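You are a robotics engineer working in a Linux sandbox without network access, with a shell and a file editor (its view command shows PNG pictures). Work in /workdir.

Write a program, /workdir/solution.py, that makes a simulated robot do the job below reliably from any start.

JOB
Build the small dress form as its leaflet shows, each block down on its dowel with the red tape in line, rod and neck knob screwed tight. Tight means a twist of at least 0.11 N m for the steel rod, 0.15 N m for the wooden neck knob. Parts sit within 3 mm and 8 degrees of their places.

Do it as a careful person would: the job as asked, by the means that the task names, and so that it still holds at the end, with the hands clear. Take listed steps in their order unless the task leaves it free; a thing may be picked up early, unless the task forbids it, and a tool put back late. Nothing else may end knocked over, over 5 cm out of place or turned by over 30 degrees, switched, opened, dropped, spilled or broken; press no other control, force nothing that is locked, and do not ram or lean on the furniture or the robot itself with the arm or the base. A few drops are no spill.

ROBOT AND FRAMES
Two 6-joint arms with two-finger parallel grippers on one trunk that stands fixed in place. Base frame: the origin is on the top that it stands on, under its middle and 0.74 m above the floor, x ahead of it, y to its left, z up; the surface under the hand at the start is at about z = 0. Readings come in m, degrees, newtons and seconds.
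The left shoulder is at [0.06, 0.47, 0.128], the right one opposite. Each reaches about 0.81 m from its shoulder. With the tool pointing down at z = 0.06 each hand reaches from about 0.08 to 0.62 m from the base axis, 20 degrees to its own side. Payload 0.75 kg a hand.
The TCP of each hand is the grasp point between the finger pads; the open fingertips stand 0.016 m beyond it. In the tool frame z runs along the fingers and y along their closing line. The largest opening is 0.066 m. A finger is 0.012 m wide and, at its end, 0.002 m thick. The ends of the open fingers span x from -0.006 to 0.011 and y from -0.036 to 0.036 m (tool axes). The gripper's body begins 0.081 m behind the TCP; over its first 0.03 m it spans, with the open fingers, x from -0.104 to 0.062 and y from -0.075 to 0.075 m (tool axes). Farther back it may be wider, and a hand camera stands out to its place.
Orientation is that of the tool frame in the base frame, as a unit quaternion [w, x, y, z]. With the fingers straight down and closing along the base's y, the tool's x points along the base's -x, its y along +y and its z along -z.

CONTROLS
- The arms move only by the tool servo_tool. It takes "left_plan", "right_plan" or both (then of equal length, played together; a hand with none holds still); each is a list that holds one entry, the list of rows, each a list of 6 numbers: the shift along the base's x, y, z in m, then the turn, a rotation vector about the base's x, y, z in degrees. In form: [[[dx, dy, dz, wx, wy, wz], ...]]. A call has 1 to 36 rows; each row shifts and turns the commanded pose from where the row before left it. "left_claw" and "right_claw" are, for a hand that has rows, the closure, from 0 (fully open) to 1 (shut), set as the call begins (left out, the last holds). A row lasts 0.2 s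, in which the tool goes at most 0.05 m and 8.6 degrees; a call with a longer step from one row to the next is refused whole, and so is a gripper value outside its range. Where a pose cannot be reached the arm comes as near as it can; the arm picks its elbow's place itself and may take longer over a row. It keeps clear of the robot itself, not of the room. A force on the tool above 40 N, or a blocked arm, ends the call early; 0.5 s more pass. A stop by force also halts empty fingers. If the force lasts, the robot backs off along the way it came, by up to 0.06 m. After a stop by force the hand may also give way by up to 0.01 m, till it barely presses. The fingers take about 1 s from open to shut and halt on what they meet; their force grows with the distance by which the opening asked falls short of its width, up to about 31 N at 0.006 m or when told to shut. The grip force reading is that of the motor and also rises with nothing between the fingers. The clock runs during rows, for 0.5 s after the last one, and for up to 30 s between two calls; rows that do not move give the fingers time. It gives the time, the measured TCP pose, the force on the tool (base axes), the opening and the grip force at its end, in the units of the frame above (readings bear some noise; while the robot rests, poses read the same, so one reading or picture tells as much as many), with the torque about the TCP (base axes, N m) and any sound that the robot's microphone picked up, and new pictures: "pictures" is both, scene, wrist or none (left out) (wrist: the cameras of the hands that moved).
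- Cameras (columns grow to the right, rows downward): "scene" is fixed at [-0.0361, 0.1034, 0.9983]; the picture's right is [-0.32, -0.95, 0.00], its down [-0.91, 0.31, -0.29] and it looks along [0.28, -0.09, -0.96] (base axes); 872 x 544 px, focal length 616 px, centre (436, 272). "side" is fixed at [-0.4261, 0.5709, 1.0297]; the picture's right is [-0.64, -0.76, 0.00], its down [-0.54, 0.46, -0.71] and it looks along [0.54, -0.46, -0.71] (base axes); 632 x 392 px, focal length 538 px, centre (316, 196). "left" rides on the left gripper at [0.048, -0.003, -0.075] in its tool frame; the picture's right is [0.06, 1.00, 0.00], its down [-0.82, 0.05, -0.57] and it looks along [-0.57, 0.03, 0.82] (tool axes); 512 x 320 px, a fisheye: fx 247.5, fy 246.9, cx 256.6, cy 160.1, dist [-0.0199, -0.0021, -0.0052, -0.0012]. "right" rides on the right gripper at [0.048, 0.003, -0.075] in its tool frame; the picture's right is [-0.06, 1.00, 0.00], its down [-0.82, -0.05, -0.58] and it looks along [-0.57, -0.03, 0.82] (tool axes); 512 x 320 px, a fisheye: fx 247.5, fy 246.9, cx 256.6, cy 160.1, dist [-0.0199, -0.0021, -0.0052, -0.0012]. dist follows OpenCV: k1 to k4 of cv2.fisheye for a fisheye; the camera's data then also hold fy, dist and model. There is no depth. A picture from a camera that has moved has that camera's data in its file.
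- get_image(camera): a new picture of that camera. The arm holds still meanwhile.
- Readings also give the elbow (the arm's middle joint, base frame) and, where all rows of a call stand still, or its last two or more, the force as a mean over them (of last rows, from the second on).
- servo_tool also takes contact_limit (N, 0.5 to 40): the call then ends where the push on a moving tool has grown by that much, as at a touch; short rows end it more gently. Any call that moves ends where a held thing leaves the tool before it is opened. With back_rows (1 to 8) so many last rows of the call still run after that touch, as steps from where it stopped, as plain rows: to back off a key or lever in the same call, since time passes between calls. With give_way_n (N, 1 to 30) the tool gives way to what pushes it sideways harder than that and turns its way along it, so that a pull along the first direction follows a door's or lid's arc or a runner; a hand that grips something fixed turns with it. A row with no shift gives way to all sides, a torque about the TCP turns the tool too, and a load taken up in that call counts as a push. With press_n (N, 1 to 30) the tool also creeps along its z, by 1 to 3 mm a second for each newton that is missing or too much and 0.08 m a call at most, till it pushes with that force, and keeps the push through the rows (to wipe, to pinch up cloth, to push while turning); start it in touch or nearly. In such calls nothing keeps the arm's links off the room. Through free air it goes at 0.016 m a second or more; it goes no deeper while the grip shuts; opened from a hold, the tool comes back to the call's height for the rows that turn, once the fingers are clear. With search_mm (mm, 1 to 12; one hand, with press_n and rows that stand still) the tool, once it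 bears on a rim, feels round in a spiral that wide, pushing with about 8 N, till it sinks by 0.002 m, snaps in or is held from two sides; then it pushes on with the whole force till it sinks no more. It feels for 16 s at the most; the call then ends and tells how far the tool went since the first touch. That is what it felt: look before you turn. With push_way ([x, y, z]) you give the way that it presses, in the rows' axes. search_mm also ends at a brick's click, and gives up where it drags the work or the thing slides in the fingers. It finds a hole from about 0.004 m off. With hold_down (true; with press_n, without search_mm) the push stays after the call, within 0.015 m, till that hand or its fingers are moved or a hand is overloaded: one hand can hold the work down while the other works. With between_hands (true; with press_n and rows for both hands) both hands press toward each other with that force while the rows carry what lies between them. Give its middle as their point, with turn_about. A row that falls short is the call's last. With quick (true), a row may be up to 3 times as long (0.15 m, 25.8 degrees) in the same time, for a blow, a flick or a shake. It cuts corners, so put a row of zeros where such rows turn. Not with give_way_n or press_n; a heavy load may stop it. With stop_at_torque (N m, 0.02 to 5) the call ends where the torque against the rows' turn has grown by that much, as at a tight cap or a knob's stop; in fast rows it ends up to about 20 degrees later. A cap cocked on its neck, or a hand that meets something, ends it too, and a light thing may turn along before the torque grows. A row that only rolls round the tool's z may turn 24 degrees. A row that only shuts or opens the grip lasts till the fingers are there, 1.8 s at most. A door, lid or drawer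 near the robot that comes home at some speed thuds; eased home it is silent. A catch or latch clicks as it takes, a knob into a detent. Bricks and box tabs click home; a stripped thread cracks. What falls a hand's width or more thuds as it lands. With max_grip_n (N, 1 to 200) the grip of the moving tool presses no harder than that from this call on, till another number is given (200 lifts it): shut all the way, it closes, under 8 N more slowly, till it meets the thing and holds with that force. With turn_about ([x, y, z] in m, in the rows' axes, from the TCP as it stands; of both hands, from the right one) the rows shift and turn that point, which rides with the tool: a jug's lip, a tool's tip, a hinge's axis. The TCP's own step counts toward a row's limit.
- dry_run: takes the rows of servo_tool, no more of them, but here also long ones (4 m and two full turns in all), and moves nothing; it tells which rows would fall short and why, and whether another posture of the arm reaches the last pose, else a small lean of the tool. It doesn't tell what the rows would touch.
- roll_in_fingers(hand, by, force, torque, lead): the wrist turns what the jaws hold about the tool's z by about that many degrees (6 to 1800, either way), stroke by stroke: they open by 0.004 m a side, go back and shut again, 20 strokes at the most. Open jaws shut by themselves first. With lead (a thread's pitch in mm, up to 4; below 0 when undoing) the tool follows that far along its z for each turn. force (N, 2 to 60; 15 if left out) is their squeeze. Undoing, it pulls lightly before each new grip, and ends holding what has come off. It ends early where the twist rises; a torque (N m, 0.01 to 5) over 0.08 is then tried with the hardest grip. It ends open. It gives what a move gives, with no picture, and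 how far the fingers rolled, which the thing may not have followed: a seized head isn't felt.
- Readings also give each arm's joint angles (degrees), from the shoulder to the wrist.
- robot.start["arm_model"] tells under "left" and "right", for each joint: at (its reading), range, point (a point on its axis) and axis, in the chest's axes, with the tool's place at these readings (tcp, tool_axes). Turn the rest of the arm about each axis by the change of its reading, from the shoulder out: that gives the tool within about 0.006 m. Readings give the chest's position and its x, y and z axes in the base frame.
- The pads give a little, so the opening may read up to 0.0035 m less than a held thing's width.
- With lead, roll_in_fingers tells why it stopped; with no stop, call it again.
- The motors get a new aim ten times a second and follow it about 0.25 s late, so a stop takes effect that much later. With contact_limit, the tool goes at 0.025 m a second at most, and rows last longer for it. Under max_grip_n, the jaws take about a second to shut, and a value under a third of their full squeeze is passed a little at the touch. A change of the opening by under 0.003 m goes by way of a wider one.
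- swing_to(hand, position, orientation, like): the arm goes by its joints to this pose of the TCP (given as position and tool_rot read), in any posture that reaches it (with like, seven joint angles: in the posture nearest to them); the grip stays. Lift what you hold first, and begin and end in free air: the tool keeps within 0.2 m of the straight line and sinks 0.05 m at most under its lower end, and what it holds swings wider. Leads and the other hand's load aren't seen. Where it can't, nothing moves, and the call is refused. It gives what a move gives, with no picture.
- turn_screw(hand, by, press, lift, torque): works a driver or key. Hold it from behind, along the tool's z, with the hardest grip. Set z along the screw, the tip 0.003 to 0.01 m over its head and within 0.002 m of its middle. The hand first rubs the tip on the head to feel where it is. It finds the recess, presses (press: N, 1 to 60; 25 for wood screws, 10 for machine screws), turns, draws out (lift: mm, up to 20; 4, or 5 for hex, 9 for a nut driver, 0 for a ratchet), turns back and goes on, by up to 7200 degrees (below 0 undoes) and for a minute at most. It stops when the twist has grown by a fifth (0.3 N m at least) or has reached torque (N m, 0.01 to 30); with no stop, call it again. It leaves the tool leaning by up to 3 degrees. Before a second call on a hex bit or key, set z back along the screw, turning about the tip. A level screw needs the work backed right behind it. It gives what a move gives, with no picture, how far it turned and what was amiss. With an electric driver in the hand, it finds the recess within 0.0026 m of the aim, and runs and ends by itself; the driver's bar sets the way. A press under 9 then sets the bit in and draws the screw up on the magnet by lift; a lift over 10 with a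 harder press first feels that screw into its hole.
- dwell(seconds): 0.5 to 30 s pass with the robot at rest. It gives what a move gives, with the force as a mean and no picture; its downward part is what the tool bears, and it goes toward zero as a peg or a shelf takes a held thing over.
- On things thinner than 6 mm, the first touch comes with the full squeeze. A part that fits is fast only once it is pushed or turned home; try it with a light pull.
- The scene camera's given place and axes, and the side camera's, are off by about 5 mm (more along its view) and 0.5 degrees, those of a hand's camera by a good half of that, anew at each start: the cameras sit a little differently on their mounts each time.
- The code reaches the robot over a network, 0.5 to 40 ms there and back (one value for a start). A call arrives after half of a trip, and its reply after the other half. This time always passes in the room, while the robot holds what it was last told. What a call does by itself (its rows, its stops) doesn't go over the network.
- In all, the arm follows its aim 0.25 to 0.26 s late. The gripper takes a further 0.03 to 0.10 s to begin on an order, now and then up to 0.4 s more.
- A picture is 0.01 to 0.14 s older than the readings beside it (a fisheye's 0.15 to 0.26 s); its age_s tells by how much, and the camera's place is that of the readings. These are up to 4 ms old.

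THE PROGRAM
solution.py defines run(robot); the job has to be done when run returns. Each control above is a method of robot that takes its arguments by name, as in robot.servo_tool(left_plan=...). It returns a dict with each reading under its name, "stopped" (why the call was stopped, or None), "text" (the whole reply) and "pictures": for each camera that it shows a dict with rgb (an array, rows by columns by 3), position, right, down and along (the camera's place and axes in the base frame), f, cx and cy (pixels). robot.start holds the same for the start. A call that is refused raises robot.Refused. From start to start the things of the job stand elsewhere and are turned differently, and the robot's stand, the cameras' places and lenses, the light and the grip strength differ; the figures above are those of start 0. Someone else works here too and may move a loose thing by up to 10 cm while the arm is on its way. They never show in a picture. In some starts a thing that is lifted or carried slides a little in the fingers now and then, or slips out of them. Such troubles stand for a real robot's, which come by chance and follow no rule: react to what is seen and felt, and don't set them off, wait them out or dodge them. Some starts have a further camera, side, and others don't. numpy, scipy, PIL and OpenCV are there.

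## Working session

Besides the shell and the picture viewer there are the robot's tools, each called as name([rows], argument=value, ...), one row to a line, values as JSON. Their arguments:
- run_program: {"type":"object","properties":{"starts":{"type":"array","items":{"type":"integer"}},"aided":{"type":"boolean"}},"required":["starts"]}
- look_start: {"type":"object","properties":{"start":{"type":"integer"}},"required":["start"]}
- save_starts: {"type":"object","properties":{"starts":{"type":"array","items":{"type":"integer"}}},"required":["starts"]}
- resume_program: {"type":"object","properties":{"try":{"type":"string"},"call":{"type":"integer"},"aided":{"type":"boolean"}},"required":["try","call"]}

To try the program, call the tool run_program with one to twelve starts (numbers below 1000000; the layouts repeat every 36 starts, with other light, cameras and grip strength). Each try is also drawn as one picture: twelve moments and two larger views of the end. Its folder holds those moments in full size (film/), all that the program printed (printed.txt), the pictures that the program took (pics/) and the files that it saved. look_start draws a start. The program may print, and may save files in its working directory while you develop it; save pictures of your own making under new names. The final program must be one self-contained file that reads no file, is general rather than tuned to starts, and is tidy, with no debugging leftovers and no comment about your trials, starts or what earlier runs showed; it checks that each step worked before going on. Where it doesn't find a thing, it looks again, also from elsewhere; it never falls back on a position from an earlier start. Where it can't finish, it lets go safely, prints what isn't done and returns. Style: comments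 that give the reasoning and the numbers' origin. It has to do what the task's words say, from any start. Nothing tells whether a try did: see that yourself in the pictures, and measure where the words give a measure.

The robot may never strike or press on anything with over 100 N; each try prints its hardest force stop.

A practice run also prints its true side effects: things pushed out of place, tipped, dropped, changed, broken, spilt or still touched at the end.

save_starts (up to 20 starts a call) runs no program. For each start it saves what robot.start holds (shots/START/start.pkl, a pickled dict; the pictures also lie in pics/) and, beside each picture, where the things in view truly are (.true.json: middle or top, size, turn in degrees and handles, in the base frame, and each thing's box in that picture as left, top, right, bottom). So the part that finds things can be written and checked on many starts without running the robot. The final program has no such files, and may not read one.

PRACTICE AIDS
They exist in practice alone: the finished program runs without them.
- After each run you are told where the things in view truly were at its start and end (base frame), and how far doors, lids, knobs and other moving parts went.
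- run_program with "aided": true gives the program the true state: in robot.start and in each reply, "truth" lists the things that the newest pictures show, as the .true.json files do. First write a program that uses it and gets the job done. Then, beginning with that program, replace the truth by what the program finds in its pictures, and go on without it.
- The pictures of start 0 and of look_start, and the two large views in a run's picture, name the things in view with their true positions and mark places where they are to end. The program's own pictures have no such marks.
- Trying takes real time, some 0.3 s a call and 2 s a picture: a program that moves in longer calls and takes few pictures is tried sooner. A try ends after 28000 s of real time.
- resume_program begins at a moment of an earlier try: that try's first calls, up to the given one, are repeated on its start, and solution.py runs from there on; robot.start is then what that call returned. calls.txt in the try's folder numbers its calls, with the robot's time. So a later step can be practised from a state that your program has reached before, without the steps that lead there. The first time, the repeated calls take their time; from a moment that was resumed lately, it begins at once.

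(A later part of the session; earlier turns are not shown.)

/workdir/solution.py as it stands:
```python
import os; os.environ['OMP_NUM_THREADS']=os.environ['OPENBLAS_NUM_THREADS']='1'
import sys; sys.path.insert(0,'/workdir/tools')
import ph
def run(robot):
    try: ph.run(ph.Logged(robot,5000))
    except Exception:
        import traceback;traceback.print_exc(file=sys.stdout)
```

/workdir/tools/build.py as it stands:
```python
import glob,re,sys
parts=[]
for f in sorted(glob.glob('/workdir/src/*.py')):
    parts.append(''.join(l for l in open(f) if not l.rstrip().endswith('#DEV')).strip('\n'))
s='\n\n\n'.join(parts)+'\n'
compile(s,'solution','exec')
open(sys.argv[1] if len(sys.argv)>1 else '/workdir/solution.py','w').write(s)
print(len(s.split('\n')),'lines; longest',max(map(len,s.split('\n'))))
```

run_program(starts=[147,149,150,156,161,164,165,172,173,174,175,179], aided=true)

```text
start 147: the program ran to its end; ended at 1591 s after 933 calls; force stops 0; side effects: none; picture: runs/032_start147/film.png
truly, at the start (base frame, m): dress form foot middle [0.254, 0.004, 0.017], turned 164.0 degrees; turned wooden riser middle [0.158, -0.114, 0.016], turned -77.0 degrees; hip block middle [0.302, 0.164, 0.035], turned 12.0 degrees; high hip block middle [0.206, 0.308, 0.032], turned -178.0 degrees; waist block middle [0.095, 0.271, 0.029], turned -5.0 degrees; bust block middle [0.322, 0.319, 0.039], turned -94.0 degrees; shoulder block middle [0.152, 0.179, 0.031], turned 176.0 degrees; neck piece middle [0.083, -0.278, 0.009], turned 140.0 degrees; steel rod middle [0.31, -0.265, 0.149], turned 90.0 degrees; wooden neck knob middle [0.119, -0.185, 0.015], turned -133.0 degrees; dress form leaflet middle [0.478, 0.016, 0.133], turned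 -92.0 degrees; block board middle [0.239, 0.256, 0.006], turned -90.0 degrees; green t-shirt middle [0.483, 0.354, 0.029], its own corners (two of the hem, then the upper outer ends) [[0.503, 0.402, 0.002], [0.497, 0.336, 0.001], [0.503, 0.268, 0.001], [0.445, 0.419, 0.001]], the middle of its top edge [0.468, 0.299, 0.022], 20% lying open; stem board middle [0.24, -0.215, 0.012], turned -90.0 degrees; orange t-shirt middle [0.493, -0.344, 0.029], its own corners (two of the hem, then the upper outer ends) [[0.473, -0.392, 0.002], [0.479, -0.326, 0.001], [0.473, -0.258, 0.001], [0.531, -0.409, 0.001]], the middle of its top edge [0.508, -0.289, 0.022], 20% lying open
truly, at the end (base frame, m): dress form foot middle [0.227, -0.058, 0.017], turned 164.0 degrees; turned wooden riser middle [0.227, -0.058, 0.063], turned 10.0 degrees; hip block middle [0.225, -0.058, 0.102], turned 62.0 degrees; high hip block middle [0.226, -0.058, 0.137], turned 62.0 degrees; waist block middle [0.228, -0.059, 0.17], turned 63.0 degrees; bust block middle [0.23, -0.06, 0.21], turned 62.0 degrees; shoulder block middle [0.228, -0.059, 0.248], turned 62.0 degrees; neck piece middle [0.227, -0.058, 0.276], turned -86.0 degrees; steel rod middle [0.227, -0.058, 0.159], turned -63.0 degrees; wooden neck knob middle [0.227, -0.058, 0.299], turned 59.0 degrees; green t-shirt middle [0.483, 0.354, 0.029], its own corners (two of the hem, then the upper outer ends) [[0.503, 0.402, 0.002], [0.497, 0.336, 0.001], [0.503, 0.268, 0.001], [0.445, 0.419, 0.001]], the middle of its top edge [0.468, 0.299, 0.022], 20% lying open; orange t-shirt middle [0.493, -0.344, 0.029], its own corners (two of the hem, then the upper outer ends) [[0.473, -0.392, 0.002], [0.479, -0.326, 0.001], [0.473, -0.258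, 0.001], [0.531, -0.409, 0.001]], the middle of its top edge [0.508, -0.289, 0.022], 20% lying open; purple shorts middle [0.315, 0.634, 0.022], its own corners (two of the hem, then the upper outer ends) [[0.292, 0.578, 0.002], [0.297, 0.687, 0.001], [0.32, 0.681, 0.015], [0.342, 0.673, 0.001]], the middle of its top edge [0.299, 0.72, 0.024], 29% lying open

start 149: the program ran to its end; ended at 1470 s after 926 calls; force stops 0; side effects: none; picture: runs/032_start149/film.png
truly, at the start (base frame, m): dress form foot middle [0.201, -0.017, 0.017], turned -56.0 degrees; turned wooden riser middle [0.162, -0.21, 0.028], turned -84.0 degrees; hip block middle [0.276, 0.195, 0.035], turned -84.0 degrees; high hip block middle [0.189, 0.317, 0.032], turned -98.0 degrees; waist block middle [0.097, 0.255, 0.034], turned -91.0 degrees; bust block middle [0.273, 0.317, 0.039], turned -94.0 degrees; shoulder block middle [0.189, 0.193, 0.031], turned -87.0 degrees; neck piece middle [0.074, -0.223, 0.009], turned -64.0 degrees; steel rod middle [0.26, -0.265, 0.149], turned 90.0 degrees; wooden neck knob middle [0.216, -0.219, 0.027], turned 39.0 degrees; dress form leaflet middle [0.425, 0.005, 0.133], turned -90.0 degrees; green t-shirt middle [0.433, 0.354, 0.029], its own corners (two of the hem, then the upper outer ends) [[0.453, 0.402, 0.002], [0.447, 0.336, 0.001], [0.453, 0.268, 0.001], [0.395, 0.419, 0.001]], the middle of its top edge [0.418, 0.299, 0.022], 20% lying open; block board middle [0.19, 0.255, 0.006], turned -90.0 degrees; stem board middle [0.19, -0.215, 0.012], turned -90.0 degrees; orange t-shirt middle [0.443, -0.344, 0.029], its own corners (two of the hem, then the upper outer ends) [[0.423, -0.392, 0.002], [0.429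, -0.326, 0.001], [0.423, -0.258, 0.001], [0.481, -0.409, 0.001]], the middle of its top edge [0.458, -0.289, 0.022], 20% lying open; purple shorts middle [0.265, 0.634, 0.022], its own corners (two of the hem, then the upper outer ends) [[0.242, 0.578, 0.002], [0.247, 0.687, 0.001], [0.27, 0.681, 0.015], [0.292, 0.673, 0.001]], the middle of its top edge [0.249, 0.72, 0.024], 29% lying open
truly, at the end (base frame, m): dress form foot middle [0.19, -0.065, 0.017], turned -63.0 degrees; turned wooden riser middle [0.189, -0.065, 0.063], turned 62.0 degrees; hip block middle [0.189, -0.065, 0.102], turned 55.0 degrees; high hip block middle [0.188, -0.065, 0.137], turned 55.0 degrees; waist block middle [0.19, -0.065, 0.17], turned 55.0 degrees; bust block middle [0.192, -0.067, 0.21], turned 54.0 degrees; shoulder block middle [0.191, -0.066, 0.248], turned 56.0 degrees; neck piece middle [0.189, -0.065, 0.276], turned 50.0 degrees; steel rod middle [0.19, -0.065, 0.159], turned -67.0 degrees; wooden neck knob middle [0.19, -0.065, 0.299], turned -122.0 degrees; green t-shirt middle [0.433, 0.354, 0.029], its own corners (two of the hem, then the upper outer ends) [[0.453, 0.402, 0.002], [0.447, 0.336, 0.001], [0.453, 0.268, 0.001], [0.395, 0.419, 0.001]], the middle of its top edge [0.418, 0.299, 0.022], 20% lying open; orange t-shirt middle [0.443, -0.344, 0.029], its own corners (two of the hem, then the upper outer ends) [[0.423, -0.392, 0.002], [0.429, -0.326, 0.001], [0.423, -0.258, 0.001], [0.481, -0.409, 0.001]], the middle of its top edge [0.458, -0.289, 0.022], 20% lying open; purple shorts middle [0.265, 0.634, 0.022], its own corners (two of the hem, then the upper outer ends) [[0.242, 0.578, 0.002], [0.247, 0.687, 0.001], [0.27, 0.681, 0.015], [0.292,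 0.673, 0.001]], the middle of its top edge [0.249, 0.72, 0.024], 29% lying open

start 150: the program ran to its end; ended at 1519 s after 925 calls; force stops 0; side effects: none; picture: runs/032_start150/film.png
truly, at the start (base frame, m): dress form foot middle [0.14, -0.029, 0.017], turned 11.0 degrees; turned wooden riser middle [0.16, -0.326, 0.016], turned 140.0 degrees; hip block middle [0.109, 0.146, 0.035], turned 83.0 degrees; high hip block middle [0.154, 0.329, 0.032], turned -15.0 degrees; waist block middle [0.011, 0.175, 0.022], turned 178.0 degrees; bust block middle [0.261, 0.308, 0.039], turned -170.0 degrees; shoulder block middle [0.228, 0.114, 0.026], turned 22.0 degrees; neck piece middle [0.101, -0.163, 0.021], turned -126.0 degrees; steel rod middle [0.259, -0.259, 0.149], turned 89.0 degrees; wooden neck knob middle [0.034, -0.095, 0.015], turned 91.0 degrees; dress form leaflet middle [0.428, 0.011, 0.133], turned -89.0 degrees; block board middle [0.19, 0.255, 0.006], turned -90.0 degrees; stem board middle [0.19, -0.208, 0.012], turned -91.0 degrees; green t-shirt middle [0.432, 0.354, 0.029], its own corners (two of the hem, then the upper outer ends) [[0.452, 0.402, 0.002], [0.447, 0.336, 0.001], [0.453, 0.268, 0.001], [0.395, 0.419, 0.001]], the middle of its top edge [0.418, 0.299, 0.022], 20% lying open; orange t-shirt middle [0.443, -0.343, 0.029], its own corners (two of the hem, then the upper outer ends) [[0.424, -0.391, 0.002], [0.429, -0.326, 0.001], [0.423, -0.258, 0.001], [0.481, -0.409, 0.001]], the middle of its top edge [0.458, -0.289, 0.022], 20% lying open
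truly, at the end (base frame, m): dress form foot middle [0.149, -0.054, 0.017], turned 13.0 degrees; turned wooden riser middle [0.149, -0.054, 0.063], turned 126.0 degrees; hip block middle [0.148, -0.053, 0.102], turned 45.0 degrees; high hip block middle [0.147, -0.053, 0.137], turned 45.0 degrees; waist block middle [0.149, -0.054, 0.17], turned 46.0 degrees; bust block middle [0.151, -0.056, 0.21], turned 45.0 degrees; shoulder block middle [0.149, -0.054, 0.248], turned 45.0 degrees; neck piece middle [0.149, -0.053, 0.276], turned -106.0 degrees; steel rod middle [0.149, -0.054, 0.159], turned -170.0 degrees; wooden neck knob middle [0.149, -0.054, 0.299], turned -117.0 degrees; green t-shirt middle [0.432, 0.354, 0.029], its own corners (two of the hem, then the upper outer ends) [[0.452, 0.402, 0.002], [0.447, 0.336, 0.001], [0.453, 0.268, 0.001], [0.395, 0.419, 0.001]], the middle of its top edge [0.418, 0.299, 0.022], 20% lying open; orange t-shirt middle [0.443, -0.343, 0.029], its own corners (two of the hem, then the upper outer ends) [[0.424, -0.391, 0.002], [0.429, -0.326, 0.001], [0.423, -0.258, 0.001], [0.481, -0.409, 0.001]], the middle of its top edge [0.458, -0.289, 0.022], 20% lying open; purple shorts middle [0.264, 0.634, 0.022], its own corners (two of the hem, then the upper outer ends) [[0.241, 0.578, 0.002], [0.247, 0.687, 0.001], [0.27, 0.681, 0.015], [0.292, 0.674, 0.001]], the middle of its top edge [0.249, 0.72, 0.024], 29% lying open

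start 156: the program ran to its end; ended at 1508 s after 940 calls; force stops 0; side effects: none; picture: runs/032_start156/film.png
truly, at the start (base frame, m): dress form foot middle [0.249, -0.033, 0.017], turned -91.0 degrees; turned wooden riser middle [0.283, 0.107, 0.016], turned -19.0 degrees; hip block middle [0.326, 0.195, 0.035], turned -84.0 degrees; high hip block middle [0.191, 0.329, 0.032], turned -98.0 degrees; waist block middle [0.086, 0.228, 0.028], turned -7.0 degrees; bust block middle [0.323, 0.317, 0.039], turned -94.0 degrees; shoulder block middle [0.213, 0.2, 0.031], turned 38.0 degrees; neck piece middle [0.117, -0.142, 0.009], turned 31.0 degrees; steel rod middle [0.325, -0.251, 0.149], turned 88.0 degrees; wooden neck knob middle [0.225, -0.328, 0.015], turned -29.0 degrees; dress form leaflet middle [0.475, 0.005, 0.133], turned -90.0 degrees; block board middle [0.24, 0.255, 0.006], turned -90.0 degrees; green t-shirt middle [0.483, 0.354, 0.029], its own corners (two of the hem, then the upper outer ends) [[0.503, 0.402, 0.002], [0.497, 0.336, 0.001], [0.503, 0.268, 0.001], [0.445, 0.419, 0.001]], the middle of its top edge [0.468, 0.299, 0.022], 20% lying open; stem board middle [0.257, -0.199, 0.012], turned -92.0 degrees; orange t-shirt middle [0.493, -0.344, 0.029], its own corners (two of the hem, then the upper outer ends) [[0.473, -0.392, 0.002], [0.479, -0.326, 0.001], [0.473, -0.258, 0.001], [0.531, -0.409, 0.001]], the middle of its top edge [0.508, -0.289, 0.022], 20% lying open; folded brown shorts middle [0.432, 0.331, 0.627], turned -91.0 degrees
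truly, at the end (base frame, m): dress form foot middle [0.178, 0.07, 0.017], turned -100.0 degrees; turned wooden riser middle [0.177, 0.07, 0.063], turned 8.0 degrees; hip block middle [0.176, 0.071, 0.102], turned 57.0 degrees; high hip block middle [0.176, 0.07, 0.137], turned 57.0 degrees; waist block middle [0.178, 0.069, 0.17], turned 57.0 degrees; bust block middle [0.18, 0.068, 0.21], turned 56.0 degrees; shoulder block middle [0.178, 0.069, 0.248], turned 57.0 degrees; neck piece middle [0.178, 0.07, 0.276], turned 132.0 degrees; steel rod middle [0.178, 0.07, 0.159], turned 100.0 degrees; wooden neck knob middle [0.178, 0.07, 0.299], turned 4.0 degrees; folded brown shorts middle [0.432, 0.331, 0.627], turned -91.0 degrees; folded teal shorts middle [0.435, 0.328, 0.643], turned -89.0 degrees; green t-shirt middle [0.483, 0.354, 0.029], its own corners (two of the hem, then the upper outer ends) [[0.503, 0.402, 0.002], [0.497, 0.336, 0.001], [0.503, 0.268, 0.001], [0.445, 0.419, 0.001]], the middle of its top edge [0.468, 0.299, 0.022], 20% lying open; orange t-shirt middle [0.493, -0.344, 0.029], its own corners (two of the hem, then the upper outer ends) [[0.473, -0.392, 0.002], [0.479, -0.326, 0.001], [0.473, -0.258, 0.001], [0.531, -0.409, 0.001]], the middle of its top edge [0.508, -0.289, 0.022], 20% lying open; purple shorts middle [0.315, 0.634, 0.022], its own corners (two of the hem, then the upper outer ends) [[0.292, 0.578, 0.002], [0.297, 0.687, 0.001], [0.32, 0.681, 0.015], [0.342, 0.673, 0.001]], the middle of its top edge [0.299, 0.72, 0.024], 29% lying open; block board middle [0.24, 0.255, 0.006], turned -90.0 degrees

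start 161: the program ran to its end; ended at 1543 s after 943 calls; force stops 0; side effects: none; picture: runs/032_start161/film.png
truly, at the start (base frame, m): dress form foot middle [0.292, -0.12, 0.017], turned 93.0 degrees; turned wooden riser middle [0.385, -0.421, 0.016], turned -134.0 degrees; hip block middle [0.376, 0.095, 0.035], turned -84.0 degrees; high hip block middle [0.224, 0.251, 0.032], turned -41.0 degrees; waist block middle [0.133, -0.222, 0.022], turned 103.0 degrees; bust block middle [0.358, 0.212, 0.039], turned 150.0 degrees; shoulder block middle [0.255, 0.003, 0.019], turned 4.0 degrees; neck piece middle [0.198, -0.318, 0.021], turned -115.0 degrees; steel rod middle [0.36, -0.365, 0.149], turned 90.0 degrees; wooden neck knob middle [0.297, -0.33, 0.027], turned -87.0 degrees; purple shorts middle [0.364, 0.534, 0.022], its own corners (two of the hem, then the upper outer ends) [[0.341, 0.478, 0.002], [0.347, 0.587, 0.001], [0.37, 0.581, 0.015], [0.392, 0.574, 0.001]], the middle of its top edge [0.349, 0.62, 0.024], 29% lying open; stem board middle [0.29, -0.315, 0.012], turned -90.0 degrees; dress form leaflet middle [0.528, -0.076, 0.133], turned -90.0 degrees; green t-shirt middle [0.533, 0.254, 0.029], its own corners (two of the hem, then the upper outer ends) [[0.552, 0.302, 0.002], [0.547, 0.236, 0.001], [0.553, 0.168, 0.001], [0.495, 0.319, 0.001]], the middle of its top edge [0.518, 0.199, 0.022], 20% lying open; orange t-shirt middle [0.544, -0.443, 0.029], its own corners (two of the hem, then the upper outer ends) [[0.524, -0.491, 0.002], [0.529, -0.426, 0.001], [0.523, -0.358, 0.001], [0.581, -0.509, 0.001]], the middle of its top edge [0.558, -0.389, 0.022], 20% lying open; thread stand base middle [0.425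, -0.095, 0.638], turned -90.0 degrees
truly, at the end (base frame, m): dress form foot middle [0.292, -0.123, 0.017], turned 89.0 degrees; turned wooden riser middle [0.293, -0.123, 0.063], turned 151.0 degrees; hip block middle [0.291, -0.123, 0.102], turned 87.0 degrees; high hip block middle [0.291, -0.123, 0.137], turned 86.0 degrees; waist block middle [0.293, -0.123, 0.17], turned 86.0 degrees; bust block middle [0.296, -0.123, 0.21], turned 86.0 degrees; shoulder block middle [0.294, -0.123, 0.248], turned 87.0 degrees; neck piece middle [0.293, -0.123, 0.276], turned -29.0 degrees; steel rod middle [0.292, -0.123, 0.159], turned -4.0 degrees; wooden neck knob middle [0.292, -0.123, 0.299], turned 175.0 degrees; folded blue t-shirt middle [0.505, -0.415, 0.63], turned -91.0 degrees; purple shorts middle [0.364, 0.534, 0.022], its own corners (two of the hem, then the upper outer ends) [[0.341, 0.478, 0.002], [0.347, 0.587, 0.001], [0.37, 0.581, 0.015], [0.392, 0.574, 0.001]], the middle of its top edge [0.349, 0.62, 0.024], 29% lying open; orange t-shirt middle [0.544, -0.443, 0.029], its own corners (two of the hem, then the upper outer ends) [[0.524, -0.491, 0.002], [0.529, -0.426, 0.001], [0.523, -0.358, 0.001], [0.581, -0.509, 0.001]], the middle of its top edge [0.558, -0.389, 0.022], 20% lying open; stem board middle [0.29, -0.315, 0.012], turned -90.0 degrees; green t-shirt middle [0.533, 0.254, 0.029], its own corners (two of the hem, then the upper outer ends) [[0.552, 0.302, 0.002], [0.547, 0.236, 0.001], [0.553, 0.168, 0.001], [0.495, 0.319, 0.001]], the middle of its top edge [0.518, 0.199, 0.022], 20% lying open

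start 164: the program ran to its end; ended at 2083 s after 1211 calls; force stops 0; side effects: none; picture: runs/032_start164/film.png
truly, at the start (base frame, m): dress form foot middle [0.285, 0.05, 0.017], turned 26.0 degrees; turned wooden riser middle [0.258, -0.145, 0.028], turned -76.0 degrees; hip block middle [0.376, 0.245, 0.035], turned -84.0 degrees; high hip block middle [0.207, 0.346, 0.032], turned -73.0 degrees; waist block middle [0.205, 0.245, 0.034], turned -78.0 degrees; bust block middle [0.385, 0.394, 0.039], turned 73.0 degrees; shoulder block middle [0.289, 0.243, 0.031], turned -87.0 degrees; neck piece middle [0.159, -0.078, 0.009], turned 48.0 degrees; steel rod middle [0.36, -0.215, 0.149], turned 90.0 degrees; wooden neck knob middle [0.137, -0.179, 0.015], turned 176.0 degrees; block board middle [0.29, 0.305, 0.006], turned -90.0 degrees; stem board middle [0.29, -0.165, 0.012], turned -90.0 degrees; dress form leaflet middle [0.527, 0.036, 0.133], turned -89.0 degrees; green t-shirt middle [0.532, 0.404, 0.029], its own corners (two of the hem, then the upper outer ends) [[0.552, 0.452, 0.002], [0.547, 0.386, 0.001], [0.553, 0.318, 0.001], [0.495, 0.469, 0.001]], the middle of its top edge [0.518, 0.349, 0.022], 20% lying open; orange t-shirt middle [0.543, -0.293, 0.029], its own corners (two of the hem, then the upper outer ends) [[0.524, -0.341, 0.002], [0.529, -0.276, 0.001], [0.523, -0.208, 0.001], [0.581, -0.359, 0.001]], the middle of its top edge [0.558, -0.239, 0.022], 20% lying open; thread stand base middle [0.425, 0.055, 0.638], turned -90.0 degrees
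truly, at the end (base frame, m): dress form foot middle [0.256, 0.105, 0.017], turned 28.0 degrees; turned wooden riser middle [0.255, 0.105, 0.063], turned -150.0 degrees; hip block middle [0.257, 0.104, 0.102], turned -113.0 degrees; high hip block middle [0.257, 0.104, 0.137], turned -114.0 degrees; waist block middle [0.255, 0.105, 0.17], turned -114.0 degrees; bust block middle [0.252, 0.107, 0.21], turned -113.0 degrees; shoulder block middle [0.254, 0.106, 0.248], turned -115.0 degrees; neck piece middle [0.256, 0.105, 0.276], turned 99.0 degrees; steel rod middle [0.256, 0.105, 0.159], turned -108.0 degrees; wooden neck knob middle [0.256, 0.105, 0.299], turned 135.0 degrees; folded blue t-shirt middle [0.505, -0.265, 0.63], turned -91.0 degrees; green t-shirt middle [0.532, 0.404, 0.029], its own corners (two of the hem, then the upper outer ends) [[0.552, 0.452, 0.002], [0.547, 0.386, 0.001], [0.553, 0.318, 0.001], [0.495, 0.469, 0.001]], the middle of its top edge [0.518, 0.349, 0.022], 20% lying open; folded yellow t-shirt middle [0.495, -0.269, 0.651], turned -89.0 degrees; orange t-shirt middle [0.543, -0.293, 0.029], its own corners (two of the hem, then the upper outer ends) [[0.524, -0.341, 0.002], [0.529, -0.276, 0.001], [0.523, -0.208, 0.001], [0.581, -0.359, 0.001]], the middle of its top edge [0.558, -0.239, 0.022], 20% lying open; purple shorts middle [0.364, 0.684, 0.022], its own corners (two of the hem, then the upper outer ends) [[0.341, 0.628, 0.002], [0.347, 0.737, 0.001], [0.37, 0.731, 0.015], [0.392, 0.724, 0.001]], the middle of its top edge [0.349, 0.77, 0.024], 29% lying open; block board middle [0.29, 0.305, 0.006], turned -90.0 degrees

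start 165: the program ran to its end; ended at 1692 s after 1003 calls; force stops 0; side effects: none; picture: runs/032_start165/film.png
truly, at the start (base frame, m): dress form foot middle [0.168, 0.032, 0.017], turned 7.0 degrees; turned wooden riser middle [0.177, -0.266, 0.016], turned 121.0 degrees; hip block middle [0.315, 0.205, 0.035], turned -91.0 degrees; high hip block middle [0.231, 0.466, 0.02], turned 2.0 degrees; waist block middle [0.259, 0.342, 0.034], turned -104.0 degrees; bust block middle [0.125, 0.347, 0.039], turned 38.0 degrees; shoulder block middle [0.204, 0.188, 0.031], turned -69.0 degrees; neck piece middle [0.314, -0.01, 0.009], turned -2.0 degrees; steel rod middle [0.307, -0.19, 0.149], turned 99.0 degrees; wooden neck knob middle [0.293, -0.296, 0.015], turned 128.0 degrees; green t-shirt middle [0.483, 0.404, 0.029], its own corners (two of the hem, then the upper outer ends) [[0.503, 0.452, 0.002], [0.497, 0.386, 0.001], [0.503, 0.318, 0.001], [0.445, 0.469, 0.001]], the middle of its top edge [0.468, 0.349, 0.022], 20% lying open; block board middle [0.24, 0.305, 0.006], turned -90.0 degrees; orange t-shirt middle [0.493, -0.294, 0.029], its own corners (two of the hem, then the upper outer ends) [[0.473, -0.342, 0.002], [0.479, -0.276, 0.001], [0.473, -0.208, 0.001], [0.531, -0.359, 0.001]], the middle of its top edge [0.508, -0.239, 0.022], 20% lying open; dress form leaflet middle [0.475, 0.055, 0.133], turned -90.0 degrees; purple shorts middle [0.315, 0.684, 0.022], its own corners (two of the hem, then the upper outer ends) [[0.292, 0.628, 0.002], [0.297, 0.737, 0.001], [0.32, 0.731, 0.015], [0.342, 0.723, 0.001]], the middle of its top edge [0.299, 0.77, 0.024], 29% lying open; stem board middle [0.231, -0.152, 0.012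], turned -81.0 degrees
truly, at the end (base frame, m): dress form foot middle [0.178, 0.062, 0.017], turned 3.0 degrees; turned wooden riser middle [0.179, 0.062, 0.063], turned -45.0 degrees; hip block middle [0.18, 0.061, 0.102], turned -122.0 degrees; high hip block middle [0.18, 0.061, 0.137], turned -121.0 degrees; waist block middle [0.178, 0.062, 0.17], turned -122.0 degrees; bust block middle [0.176, 0.064, 0.21], turned -123.0 degrees; shoulder block middle [0.177, 0.062, 0.248], turned -123.0 degrees; neck piece middle [0.179, 0.062, 0.276], turned 40.0 degrees; steel rod middle [0.178, 0.062, 0.159], turned 76.0 degrees; wooden neck knob middle [0.178, 0.062, 0.299], turned 124.0 degrees; folded blue t-shirt middle [0.455, -0.266, 0.63], turned -91.0 degrees; green t-shirt middle [0.483, 0.404, 0.029], its own corners (two of the hem, then the upper outer ends) [[0.503, 0.452, 0.002], [0.497, 0.386, 0.001], [0.503, 0.318, 0.001], [0.445, 0.469, 0.001]], the middle of its top edge [0.468, 0.349, 0.022], 20% lying open; orange t-shirt middle [0.493, -0.294, 0.029], its own corners (two of the hem, then the upper outer ends) [[0.473, -0.342, 0.002], [0.479, -0.276, 0.001], [0.473, -0.208, 0.001], [0.531, -0.359, 0.001]], the middle of its top edge [0.508, -0.239, 0.022], 20% lying open; purple shorts middle [0.315, 0.684, 0.022], its own corners (two of the hem, then the upper outer ends) [[0.292, 0.628, 0.002], [0.297, 0.737, 0.001], [0.32, 0.731, 0.015], [0.342, 0.723, 0.001]], the middle of its top edge [0.299, 0.77, 0.024], 29% lying open; block board middle [0.261, 0.305, 0.006], turned -94.0 degrees

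start 172: the program ran to its end; ended at 1608 s after 987 calls; force stops 0; side effects: none; picture: runs/032_start172/film.png
truly, at the start (base frame, m): dress form foot middle [0.28, 0.001, 0.017], turned 66.0 degrees; turned wooden riser middle [0.2, -0.325, 0.016], turned 118.0 degrees; hip block middle [0.326, 0.208, 0.035], turned -85.0 degrees; high hip block middle [0.24, 0.331, 0.032], turned -99.0 degrees; waist block middle [0.131, 0.285, 0.034], turned -153.0 degrees; bust block middle [0.324, 0.33, 0.039], turned -95.0 degrees; shoulder block middle [0.238, 0.207, 0.031], turned -88.0 degrees; neck piece middle [0.161, -0.108, 0.014], turned -174.0 degrees; steel rod middle [0.31, -0.265, 0.149], turned 90.0 degrees; wooden neck knob middle [0.28, -0.12, 0.02], turned 78.0 degrees; dress form leaflet middle [0.475, 0.005, 0.133], turned -90.0 degrees; block board middle [0.24, 0.269, 0.006], turned -91.0 degrees; green t-shirt middle [0.483, 0.354, 0.029], its own corners (two of the hem, then the upper outer ends) [[0.503, 0.402, 0.002], [0.497, 0.336, 0.001], [0.503, 0.268, 0.001], [0.445, 0.419, 0.001]], the middle of its top edge [0.468, 0.299, 0.022], 20% lying open; stem board middle [0.24, -0.215, 0.012], turned -90.0 degrees; thread stand base middle [0.375, 0.005, 0.638], turned -90.0 degrees; orange t-shirt middle [0.493, -0.344, 0.029], its own corners (two of the hem, then the upper outer ends) [[0.473, -0.392, 0.002], [0.479, -0.326, 0.001], [0.473, -0.258, 0.001], [0.531, -0.409, 0.001]], the middle of its top edge [0.508, -0.289, 0.022], 20% lying open
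truly, at the end (base frame, m): dress form foot middle [0.195, 0.077, 0.017], turned 67.0 degrees; turned wooden riser middle [0.195, 0.078, 0.063], turned -62.0 degrees; hip block middle [0.194, 0.078, 0.102], turned 60.0 degrees; high hip block middle [0.194, 0.077, 0.137], turned 60.0 degrees; waist block middle [0.195, 0.076, 0.17], turned 59.0 degrees; bust block middle [0.198, 0.075, 0.21], turned 57.0 degrees; shoulder block middle [0.197, 0.076, 0.248], turned 59.0 degrees; neck piece middle [0.195, 0.077, 0.276], turned -60.0 degrees; steel rod middle [0.195, 0.077, 0.159], turned 173.0 degrees; wooden neck knob middle [0.195, 0.077, 0.299], turned 21.0 degrees; green t-shirt middle [0.483, 0.354, 0.029], its own corners (two of the hem, then the upper outer ends) [[0.503, 0.402, 0.002], [0.497, 0.336, 0.001], [0.503, 0.268, 0.001], [0.445, 0.419, 0.001]], the middle of its top edge [0.468, 0.299, 0.022], 20% lying open; orange t-shirt middle [0.493, -0.344, 0.029], its own corners (two of the hem, then the upper outer ends) [[0.473, -0.392, 0.002], [0.479, -0.326, 0.001], [0.473, -0.258, 0.001], [0.531, -0.409, 0.001]], the middle of its top edge [0.508, -0.289, 0.022], 20% lying open; purple shorts middle [0.315, 0.634, 0.022], its own corners (two of the hem, then the upper outer ends) [[0.292, 0.578, 0.002], [0.297, 0.687, 0.001], [0.32, 0.681, 0.015], [0.342, 0.673, 0.001]], the middle of its top edge [0.299, 0.72, 0.024], 29% lying open; block board middle [0.24, 0.269, 0.006], turned -91.0 degrees

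start 173: the program ran to its end; ended at 1930 s after 1114 calls; force stops 0; side effects: none; picture: runs/032_start173/film.png
truly, at the start (base frame, m): dress form foot middle [0.268, -0.083, 0.017], turned 6.0 degrees; turned wooden riser middle [0.379, -0.067, 0.016], turned 108.0 degrees; hip block middle [0.376, 0.145, 0.035], turned -84.0 degrees; high hip block middle [0.262, 0.319, 0.032], turned -13.0 degrees; waist block middle [0.179, 0.189, 0.034], turned 0.0 degrees; bust block middle [0.374, 0.304, 0.039], turned 78.0 degrees; shoulder block middle [0.292, 0.106, 0.031], turned 78.0 degrees; neck piece middle [0.212, -0.189, 0.021], turned -20.0 degrees; steel rod middle [0.367, -0.303, 0.149], turned 93.0 degrees; wooden neck knob middle [0.15, -0.348, 0.011], turned 107.0 degrees; stem board middle [0.294, -0.257, 0.012], turned -87.0 degrees; dress form leaflet middle [0.531, -0.037, 0.133], turned -90.0 degrees; block board middle [0.29, 0.205, 0.006], turned -90.0 degrees; orange t-shirt middle [0.543, -0.394, 0.029], its own corners (two of the hem, then the upper outer ends) [[0.523, -0.442, 0.002], [0.529, -0.376, 0.001], [0.523, -0.308, 0.001], [0.581, -0.459, 0.001]], the middle of its top edge [0.558, -0.339, 0.022], 20% lying open; green t-shirt middle [0.533, 0.304, 0.029], its own corners (two of the hem, then the upper outer ends) [[0.553, 0.352, 0.002], [0.547, 0.286, 0.001], [0.553, 0.218, 0.001], [0.495, 0.369, 0.001]], the middle of its top edge [0.518, 0.249, 0.022], 20% lying open
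truly, at the end (base frame, m): dress form foot middle [0.252, -0.107, 0.017], turned 5.0 degrees; turned wooden riser middle [0.252, -0.107, 0.063], turned 20.0 degrees; hip block middle [0.254, -0.106, 0.102], turned -48.0 degrees; high hip block middle [0.253, -0.107, 0.137], turned -48.0 degrees; waist block middle [0.252, -0.108, 0.17], turned -50.0 degrees; bust block middle [0.25, -0.11, 0.21], turned -50.0 degrees; shoulder block middle [0.252, -0.109, 0.248], turned -50.0 degrees; neck piece middle [0.252, -0.108, 0.276], turned -113.0 degrees; steel rod middle [0.252, -0.108, 0.159], turned -69.0 degrees; wooden neck knob middle [0.252, -0.108, 0.299], turned 168.0 degrees; red tape gun middle [0.49, 0.611, 0.649], turned -90.0 degrees; folded brown shorts middle [0.482, 0.281, 0.627], turned -91.0 degrees; folded teal shorts middle [0.485, 0.278, 0.643], turned -89.0 degrees; orange t-shirt middle [0.543, -0.394, 0.029], its own corners (two of the hem, then the upper outer ends) [[0.523, -0.442, 0.002], [0.529, -0.376, 0.001], [0.523, -0.308, 0.001], [0.581, -0.459, 0.001]], the middle of its top edge [0.558, -0.339, 0.022], 20% lying open; purple shorts middle [0.365, 0.584, 0.022], its own corners (two of the hem, then the upper outer ends) [[0.342, 0.528, 0.002], [0.347, 0.637, 0.001], [0.37, 0.631, 0.015], [0.392, 0.623, 0.001]], the middle of its top edge [0.349, 0.67, 0.024], 29% lying open; green t-shirt middle [0.533, 0.304, 0.029], its own corners (two of the hem, then the upper outer ends) [[0.553, 0.352, 0.002], [0.547, 0.286, 0.001], [0.553, 0.218, 0.001], [0.495, 0.369, 0.001]], the middle of its top edge [0.518, 0.249, 0.022], 20% lying open

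start 174: the program ran to its end; ended at 1496 s after 941 calls; force stops 0; side effects: none; picture: runs/032_start174/film.png
truly, at the start (base frame, m): dress form foot middle [0.189, 0.052, 0.017], turned -88.0 degrees; turned wooden riser middle [0.17, -0.057, 0.016], turned 118.0 degrees; hip block middle [0.276, 0.195, 0.035], turned -84.0 degrees; high hip block middle [0.189, 0.317, 0.032], turned -98.0 degrees; waist block middle [0.092, 0.319, 0.034], turned -54.0 degrees; bust block middle [0.273, 0.317, 0.039], turned -94.0 degrees; shoulder block middle [0.047, 0.209, 0.025], turned -77.0 degrees; neck piece middle [0.051, -0.102, 0.009], turned -136.0 degrees; steel rod middle [0.276, -0.236, 0.149], turned 94.0 degrees; wooden neck knob middle [0.039, -0.154, 0.015], turned -5.0 degrees; orange t-shirt middle [0.443, -0.344, 0.029], its own corners (two of the hem, then the upper outer ends) [[0.423, -0.392, 0.002], [0.429, -0.326, 0.001], [0.423, -0.258, 0.001], [0.481, -0.409, 0.001]], the middle of its top edge [0.458, -0.289, 0.022], 20% lying open; block board middle [0.19, 0.255, 0.006], turned -90.0 degrees; green t-shirt middle [0.433, 0.354, 0.029], its own corners (two of the hem, then the upper outer ends) [[0.453, 0.402, 0.002], [0.447, 0.336, 0.001], [0.453, 0.268, 0.001], [0.395, 0.419, 0.001]], the middle of its top edge [0.418, 0.299, 0.022], 20% lying open; stem board middle [0.203, -0.192, 0.012], turned -86.0 degrees; dress form leaflet middle [0.425, 0.017, 0.133], turned -89.0 degrees; purple shorts middle [0.265, 0.634, 0.022], its own corners (two of the hem, then the upper outer ends) [[0.242, 0.578, 0.002], [0.247, 0.687, 0.001], [0.27, 0.681, 0.015], [0.292, 0.673, 0.001]], the middle of its top edge [0.249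, 0.72, 0.024], 29% lying open
truly, at the end (base frame, m): dress form foot middle [0.188, 0.057, 0.017], turned -94.0 degrees; turned wooden riser middle [0.187, 0.057, 0.063], turned -160.0 degrees; hip block middle [0.186, 0.057, 0.102], turned 63.0 degrees; high hip block middle [0.186, 0.057, 0.137], turned 62.0 degrees; waist block middle [0.188, 0.056, 0.17], turned 63.0 degrees; bust block middle [0.191, 0.055, 0.21], turned 62.0 degrees; shoulder block middle [0.189, 0.056, 0.248], turned 62.0 degrees; neck piece middle [0.188, 0.057, 0.276], turned 130.0 degrees; steel rod middle [0.188, 0.057, 0.159], turned -18.0 degrees; wooden neck knob middle [0.188, 0.057, 0.299], turned 110.0 degrees; folded blue t-shirt middle [0.405, -0.316, 0.63], turned -91.0 degrees; folded yellow t-shirt middle [0.395, -0.32, 0.651], turned -89.0 degrees; green t-shirt middle [0.433, 0.354, 0.029], its own corners (two of the hem, then the upper outer ends) [[0.453, 0.402, 0.002], [0.447, 0.336, 0.001], [0.453, 0.268, 0.001], [0.395, 0.419, 0.001]], the middle of its top edge [0.418, 0.299, 0.022], 20% lying open; orange t-shirt middle [0.443, -0.344, 0.029], its own corners (two of the hem, then the upper outer ends) [[0.423, -0.392, 0.002], [0.429, -0.326, 0.001], [0.423, -0.258, 0.001], [0.481, -0.409, 0.001]], the middle of its top edge [0.458, -0.289, 0.022], 20% lying open; purple shorts middle [0.265, 0.634, 0.022], its own corners (two of the hem, then the upper outer ends) [[0.242, 0.578, 0.002], [0.247, 0.687, 0.001], [0.27, 0.681, 0.015], [0.292, 0.673, 0.001]], the middle of its top edge [0.249, 0.72, 0.024], 29% lying open

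start 175: the program ran to its end; ended at 1618 s after 990 calls; force stops 0; side effects: none; picture: runs/032_start175/film.png
truly, at the start (base frame, m): dress form foot middle [0.265, 0.015, 0.017], turned -64.0 degrees; turned wooden riser middle [0.183, -0.208, 0.028], turned -16.0 degrees; hip block middle [0.336, 0.166, 0.035], turned 90.0 degrees; high hip block middle [0.2, 0.347, 0.032], turned 127.0 degrees; waist block middle [0.138, 0.224, 0.034], turned 172.0 degrees; bust block middle [0.309, 0.328, 0.039], turned -75.0 degrees; shoulder block middle [0.24, 0.162, 0.031], turned -18.0 degrees; neck piece middle [0.261, -0.233, 0.021], turned -113.0 degrees; steel rod middle [0.31, -0.265, 0.149], turned 90.0 degrees; wooden neck knob middle [0.155, -0.117, 0.015], turned 122.0 degrees; dress form leaflet middle [0.475, 0.005, 0.133], turned -90.0 degrees; block board middle [0.24, 0.255, 0.006], turned -90.0 degrees; stem board middle [0.24, -0.215, 0.012], turned -90.0 degrees; green t-shirt middle [0.483, 0.354, 0.029], its own corners (two of the hem, then the upper outer ends) [[0.503, 0.402, 0.002], [0.497, 0.336, 0.001], [0.503, 0.268, 0.001], [0.445, 0.419, 0.001]], the middle of its top edge [0.468, 0.299, 0.022], 20% lying open; orange t-shirt middle [0.493, -0.344, 0.029], its own corners (two of the hem, then the upper outer ends) [[0.473, -0.392, 0.002], [0.479, -0.326, 0.001], [0.473, -0.258, 0.001], [0.531, -0.409, 0.001]], the middle of its top edge [0.508, -0.289, 0.022], 20% lying open
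truly, at the end (base frame, m): dress form foot middle [0.177, 0.064, 0.017], turned -84.0 degrees; turned wooden riser middle [0.177, 0.064, 0.063], turned 151.0 degrees; hip block middle [0.178, 0.063, 0.102], turned -128.0 degrees; high hip block middle [0.177, 0.063, 0.137], turned -129.0 degrees; waist block middle [0.176, 0.064, 0.17], turned -128.0 degrees; bust block middle [0.174, 0.065, 0.21], turned -128.0 degrees; shoulder block middle [0.176, 0.064, 0.248], turned -129.0 degrees; neck piece middle [0.177, 0.063, 0.276], turned -125.0 degrees; steel rod middle [0.177, 0.064, 0.159], turned -106.0 degrees; wooden neck knob middle [0.177, 0.064, 0.299], turned -137.0 degrees; orange t-shirt middle [0.493, -0.344, 0.029], its own corners (two of the hem, then the upper outer ends) [[0.473, -0.392, 0.002], [0.479, -0.326, 0.001], [0.473, -0.258, 0.001], [0.531, -0.409, 0.001]], the middle of its top edge [0.508, -0.289, 0.022], 20% lying open; green t-shirt middle [0.483, 0.354, 0.029], its own corners (two of the hem, then the upper outer ends) [[0.503, 0.402, 0.002], [0.497, 0.336, 0.001], [0.503, 0.268, 0.001], [0.445, 0.419, 0.001]], the middle of its top edge [0.468, 0.299, 0.022], 20% lying open; purple shorts middle [0.315, 0.634, 0.022], its own corners (two of the hem, then the upper outer ends) [[0.292, 0.578, 0.002], [0.297, 0.687, 0.001], [0.32, 0.681, 0.015], [0.342, 0.673, 0.001]], the middle of its top edge [0.299, 0.72, 0.024], 29% lying open; block board middle [0.24, 0.255, 0.006], turned -90.0 degrees

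start 179: the program ran to its end; ended at 1614 s after 1009 calls; force stops 0; side effects: none; picture: runs/032_start179/film.png
truly, at the start (base frame, m): dress form foot middle [0.342, -0.088, 0.017], turned 2.0 degrees; turned wooden riser middle [0.343, -0.4, 0.016], turned 102.0 degrees; hip block middle [0.262, 0.038, 0.023], turned -25.0 degrees; high hip block middle [0.266, 0.357, 0.027], turned -126.0 degrees; waist block middle [0.157, 0.253, 0.031], turned -10.0 degrees; bust block middle [0.367, 0.106, 0.039], turned -86.0 degrees; shoulder block middle [0.226, 0.157, 0.031], turned -82.0 degrees; neck piece middle [0.299, -0.286, 0.021], turned 86.0 degrees; steel rod middle [0.36, -0.315, 0.149], turned 90.0 degrees; wooden neck knob middle [0.412, -0.193, 0.014], turned -81.0 degrees; block board middle [0.29, 0.205, 0.006], turned -90.0 degrees; dress form leaflet middle [0.528, -0.059, 0.133], turned -91.0 degrees; stem board middle [0.29, -0.265, 0.012], turned -90.0 degrees; green t-shirt middle [0.533, 0.304, 0.029], its own corners (two of the hem, then the upper outer ends) [[0.553, 0.352, 0.002], [0.547, 0.286, 0.001], [0.553, 0.218, 0.001], [0.495, 0.369, 0.001]], the middle of its top edge [0.518, 0.249, 0.022], 20% lying open; orange t-shirt middle [0.543, -0.394, 0.029], its own corners (two of the hem, then the upper outer ends) [[0.523, -0.442, 0.002], [0.529, -0.376, 0.001], [0.523, -0.308, 0.001], [0.581, -0.459, 0.001]], the middle of its top edge [0.558, -0.339, 0.022], 20% lying open; thread stand base middle [0.425, -0.045, 0.638], turned -90.0 degrees
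truly, at the end (base frame, m): dress form foot middle [0.271, -0.117, 0.017], turned -15.0 degrees; turned wooden riser middle [0.271, -0.116, 0.063], turned 20.0 degrees; hip block middle [0.272, -0.117, 0.102], turned -106.0 degrees; high hip block middle [0.272, -0.117, 0.137], turned -108.0 degrees; waist block middle [0.27, -0.116, 0.17], turned -107.0 degrees; bust block middle [0.268, -0.116, 0.21], turned -108.0 degrees; shoulder block middle [0.27, -0.116, 0.248], turned -106.0 degrees; neck piece middle [0.271, -0.117, 0.276], turned 8.0 degrees; steel rod middle [0.271, -0.117, 0.159], turned -110.0 degrees; wooden neck knob middle [0.271, -0.117, 0.299], turned 95.0 degrees; folded blue t-shirt middle [0.505, -0.366, 0.63], turned -91.0 degrees; folded yellow t-shirt middle [0.495, -0.37, 0.651], turned -89.0 degrees; folded brown shorts middle [0.482, 0.281, 0.627], turned -91.0 degrees; folded teal shorts middle [0.485, 0.278, 0.643], turned -89.0 degrees; purple shorts middle [0.365, 0.584, 0.022], its own corners (two of the hem, then the upper outer ends) [[0.342, 0.528, 0.002], [0.347, 0.637, 0.001], [0.37, 0.631, 0.015], [0.392, 0.623, 0.001]], the middle of its top edge [0.349, 0.67, 0.024], 29% lying open; orange t-shirt middle [0.543, -0.394, 0.029], its own corners (two of the hem, then the upper outer ends) [[0.523, -0.442, 0.002], [0.529, -0.376, 0.001], [0.523, -0.308, 0.001], [0.581, -0.459, 0.001]], the middle of its top edge [0.558, -0.339, 0.022], 20% lying open
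```

```bash
cd /workdir && python3 tools/build.py && cp -r src v/src_032 && cp solution.py v/solution_032.py; for d in runs/032_*; do echo "== $d"; grep -E "attempt|tightened|Not done|built|dislodge|shove|aside|Trace|plumb" $d/out.txt | cut -c1-170; done; grep -h settle runs/032_*/out.txt | tr -d '[],' | awk '{d=sqrt($2*$2+$3*$3+$4*$4); f=sqrt($8*$8+$9*$9+$10*$10); if (d>3||f>9) print d,f}'
```

```text
2223 lines; longest 128
== runs/032_start147
The rod is tightened with 0.25 N m.
high hip block, attempt 1: the left arm stopped: stopped in row 4 (left hand): the held thing left the tool; the commanded pose is now the measured one
bust block, attempt 1: the bust block is not where it was expected
The neck knob is tightened with 0.23 N m.
The dress form is built.
== runs/032_start149
The rod is tightened with 0.20 N m.
The neck knob is tightened with 0.22 N m.
The dress form is built.
== runs/032_start150
The rod is tightened with 0.25 N m.
high hip block, attempt 1: the left arm stopped: stopped in row 11 (left hand): the held thing left the tool; the commanded pose is now the measured one
shoulder block, attempt 1: the left arm stopped: stopped in row 14 (left hand): the held thing left the tool; the commanded pose is now the measured one
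The neck knob is tightened with 0.25 N m.
The dress form is built.
== runs/032_start156
      plumb vs truth [ 0.2 -3.7 -2.6] yaw 0 tilt 18/18
rod, attempt 1: the rod has slid too far in the fingers
    aside rod 0 [ 246. -168.   12.]
      plumb vs truth [ 1.2 -2.5 -0.2] yaw 0 tilt 1/1
      plumb vs truth [-2.1 -1.  -1.9] yaw -0 tilt 1/1
The rod is tightened with 0.24 N m.
The neck knob is tightened with 0.22 N m.
The dress form is built.
== runs/032_start161
The rod is tightened with 0.21 N m.
  dislodge shoulder block left 0.02 0.039825 0.065825 0.0 0.0
shoulder block, attempt 1: the left arm stopped: stopped in row 4 (left hand): the held thing left the tool; the commanded pose is now the measured one
shoulder block, attempt 2: the fingers are 35 mm apart instead of 40 mm
    aside shoulder block 0 [102. 138.   0.]
The neck knob is tightened with 0.25 N m.
The dress form is built.
== runs/032_start164
      plumb vs truth [-1.2 -0.2 -1.1] yaw -0 tilt 1/0
The rod is tightened with 0.25 N m.
  dislodge hip block left 1.67 0.05604 0.066 0.8622410280770971 179.0
    aside hip block 80 [ 85.4 117.4  43.3]
  dislodge hip block left -0.0 0.038 0.066 0.0 86.0
    aside hip block 30 [120.4  77.5  13.4]
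waist block, attempt 1: the waist block is not where it was expected
The neck knob is tightened with 0.22 N m.
The dress form is built.
== runs/032_start165
      plumb vs truth [ 0.2 -1.  -0.8] yaw -0 tilt 1/0
The rod is tightened with 0.22 N m.
  shove bust block left [120.4 352.8  21. ] [-0.9 -0.5  0. ] 3.4 133.0
  shove bust block left [ 80.9 340.8   9. ] [0.9 0.3 0. ] 24.1 130.0
  shove bust block left [113.6 342.1  14.3] [-0.8 -0.6  0. ] -3.3 149.0
The neck knob is tightened with 0.22 N m.
The dress form is built.
== runs/032_start172
      plumb vs truth [1.1 0.5 3.9] yaw 0 tilt 1/1
The rod is tightened with 0.23 N m.
bust block, attempt 1: the bust block is not where it was expected
The neck knob is tightened with 0.26 N m.
The dress form is built.
== runs/032_start173
The rod is tightened with 0.21 N m.
neck piece, attempt 1: the neck piece is not where it was expected
neck knob, attempt 1: the right arm stopped: out of reach
neck knob, attempt 2: the right arm stopped: out of reach
neck knob, attempt 3: the right arm stopped: out of reach
The neck knob is tightened with 0.23 N m.
The dress form is built.
== runs/032_start174
      plumb vs truth [-3.2 -1.   1.7] yaw -0 tilt 1/1
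The rod is tightened with 0.21 N m.
neck piece, attempt 1: the neck piece is not where it was expected
The neck knob is tightened with 0.22 N m.
The dress form is built.
== runs/032_start175
      plumb vs truth [ 1.1  1.  -0.4] yaw 0 tilt 22/22
rod, attempt 1: the rod has slid too far in the fingers
    aside rod 0 [264. -78.   0.]
      plumb vs truth [-2.6 -0.9  2.7] yaw 0 tilt 1/0
      plumb vs truth [ 1.1 -0.8 -0.6] yaw 0 tilt 4/5
      plumb vs truth [-0.2 -1.  -0.2] yaw 0 tilt 0/0
The rod is tightened with 0.26 N m.
The neck knob is tightened with 0.26 N m.
The dress form is built.
== runs/032_start179
The rod is tightened with 0.24 N m.
hip block, attempt 1: the right arm stopped: stopped in row 22 (right hand): the held thing left the tool; the commanded pose is now the measured one
waist block, attempt 1: the left arm stopped: stopped in row 9 (left hand): the held thing left the tool; the commanded pose is now the measured one
The neck knob is tightened with 0.26 N m.
The dress form is built.
7.9467 11.64
8.40298 10.8545
7.84028 10.8208
7.20625 12.2597
3.42345 3.99249
3.31361 6.17171
3.2619 3.81707
3.00666 1.26886
3.2187 6.14248
8.90562 9.06422
8.38212 9.31987
6.42884 11.2045
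```

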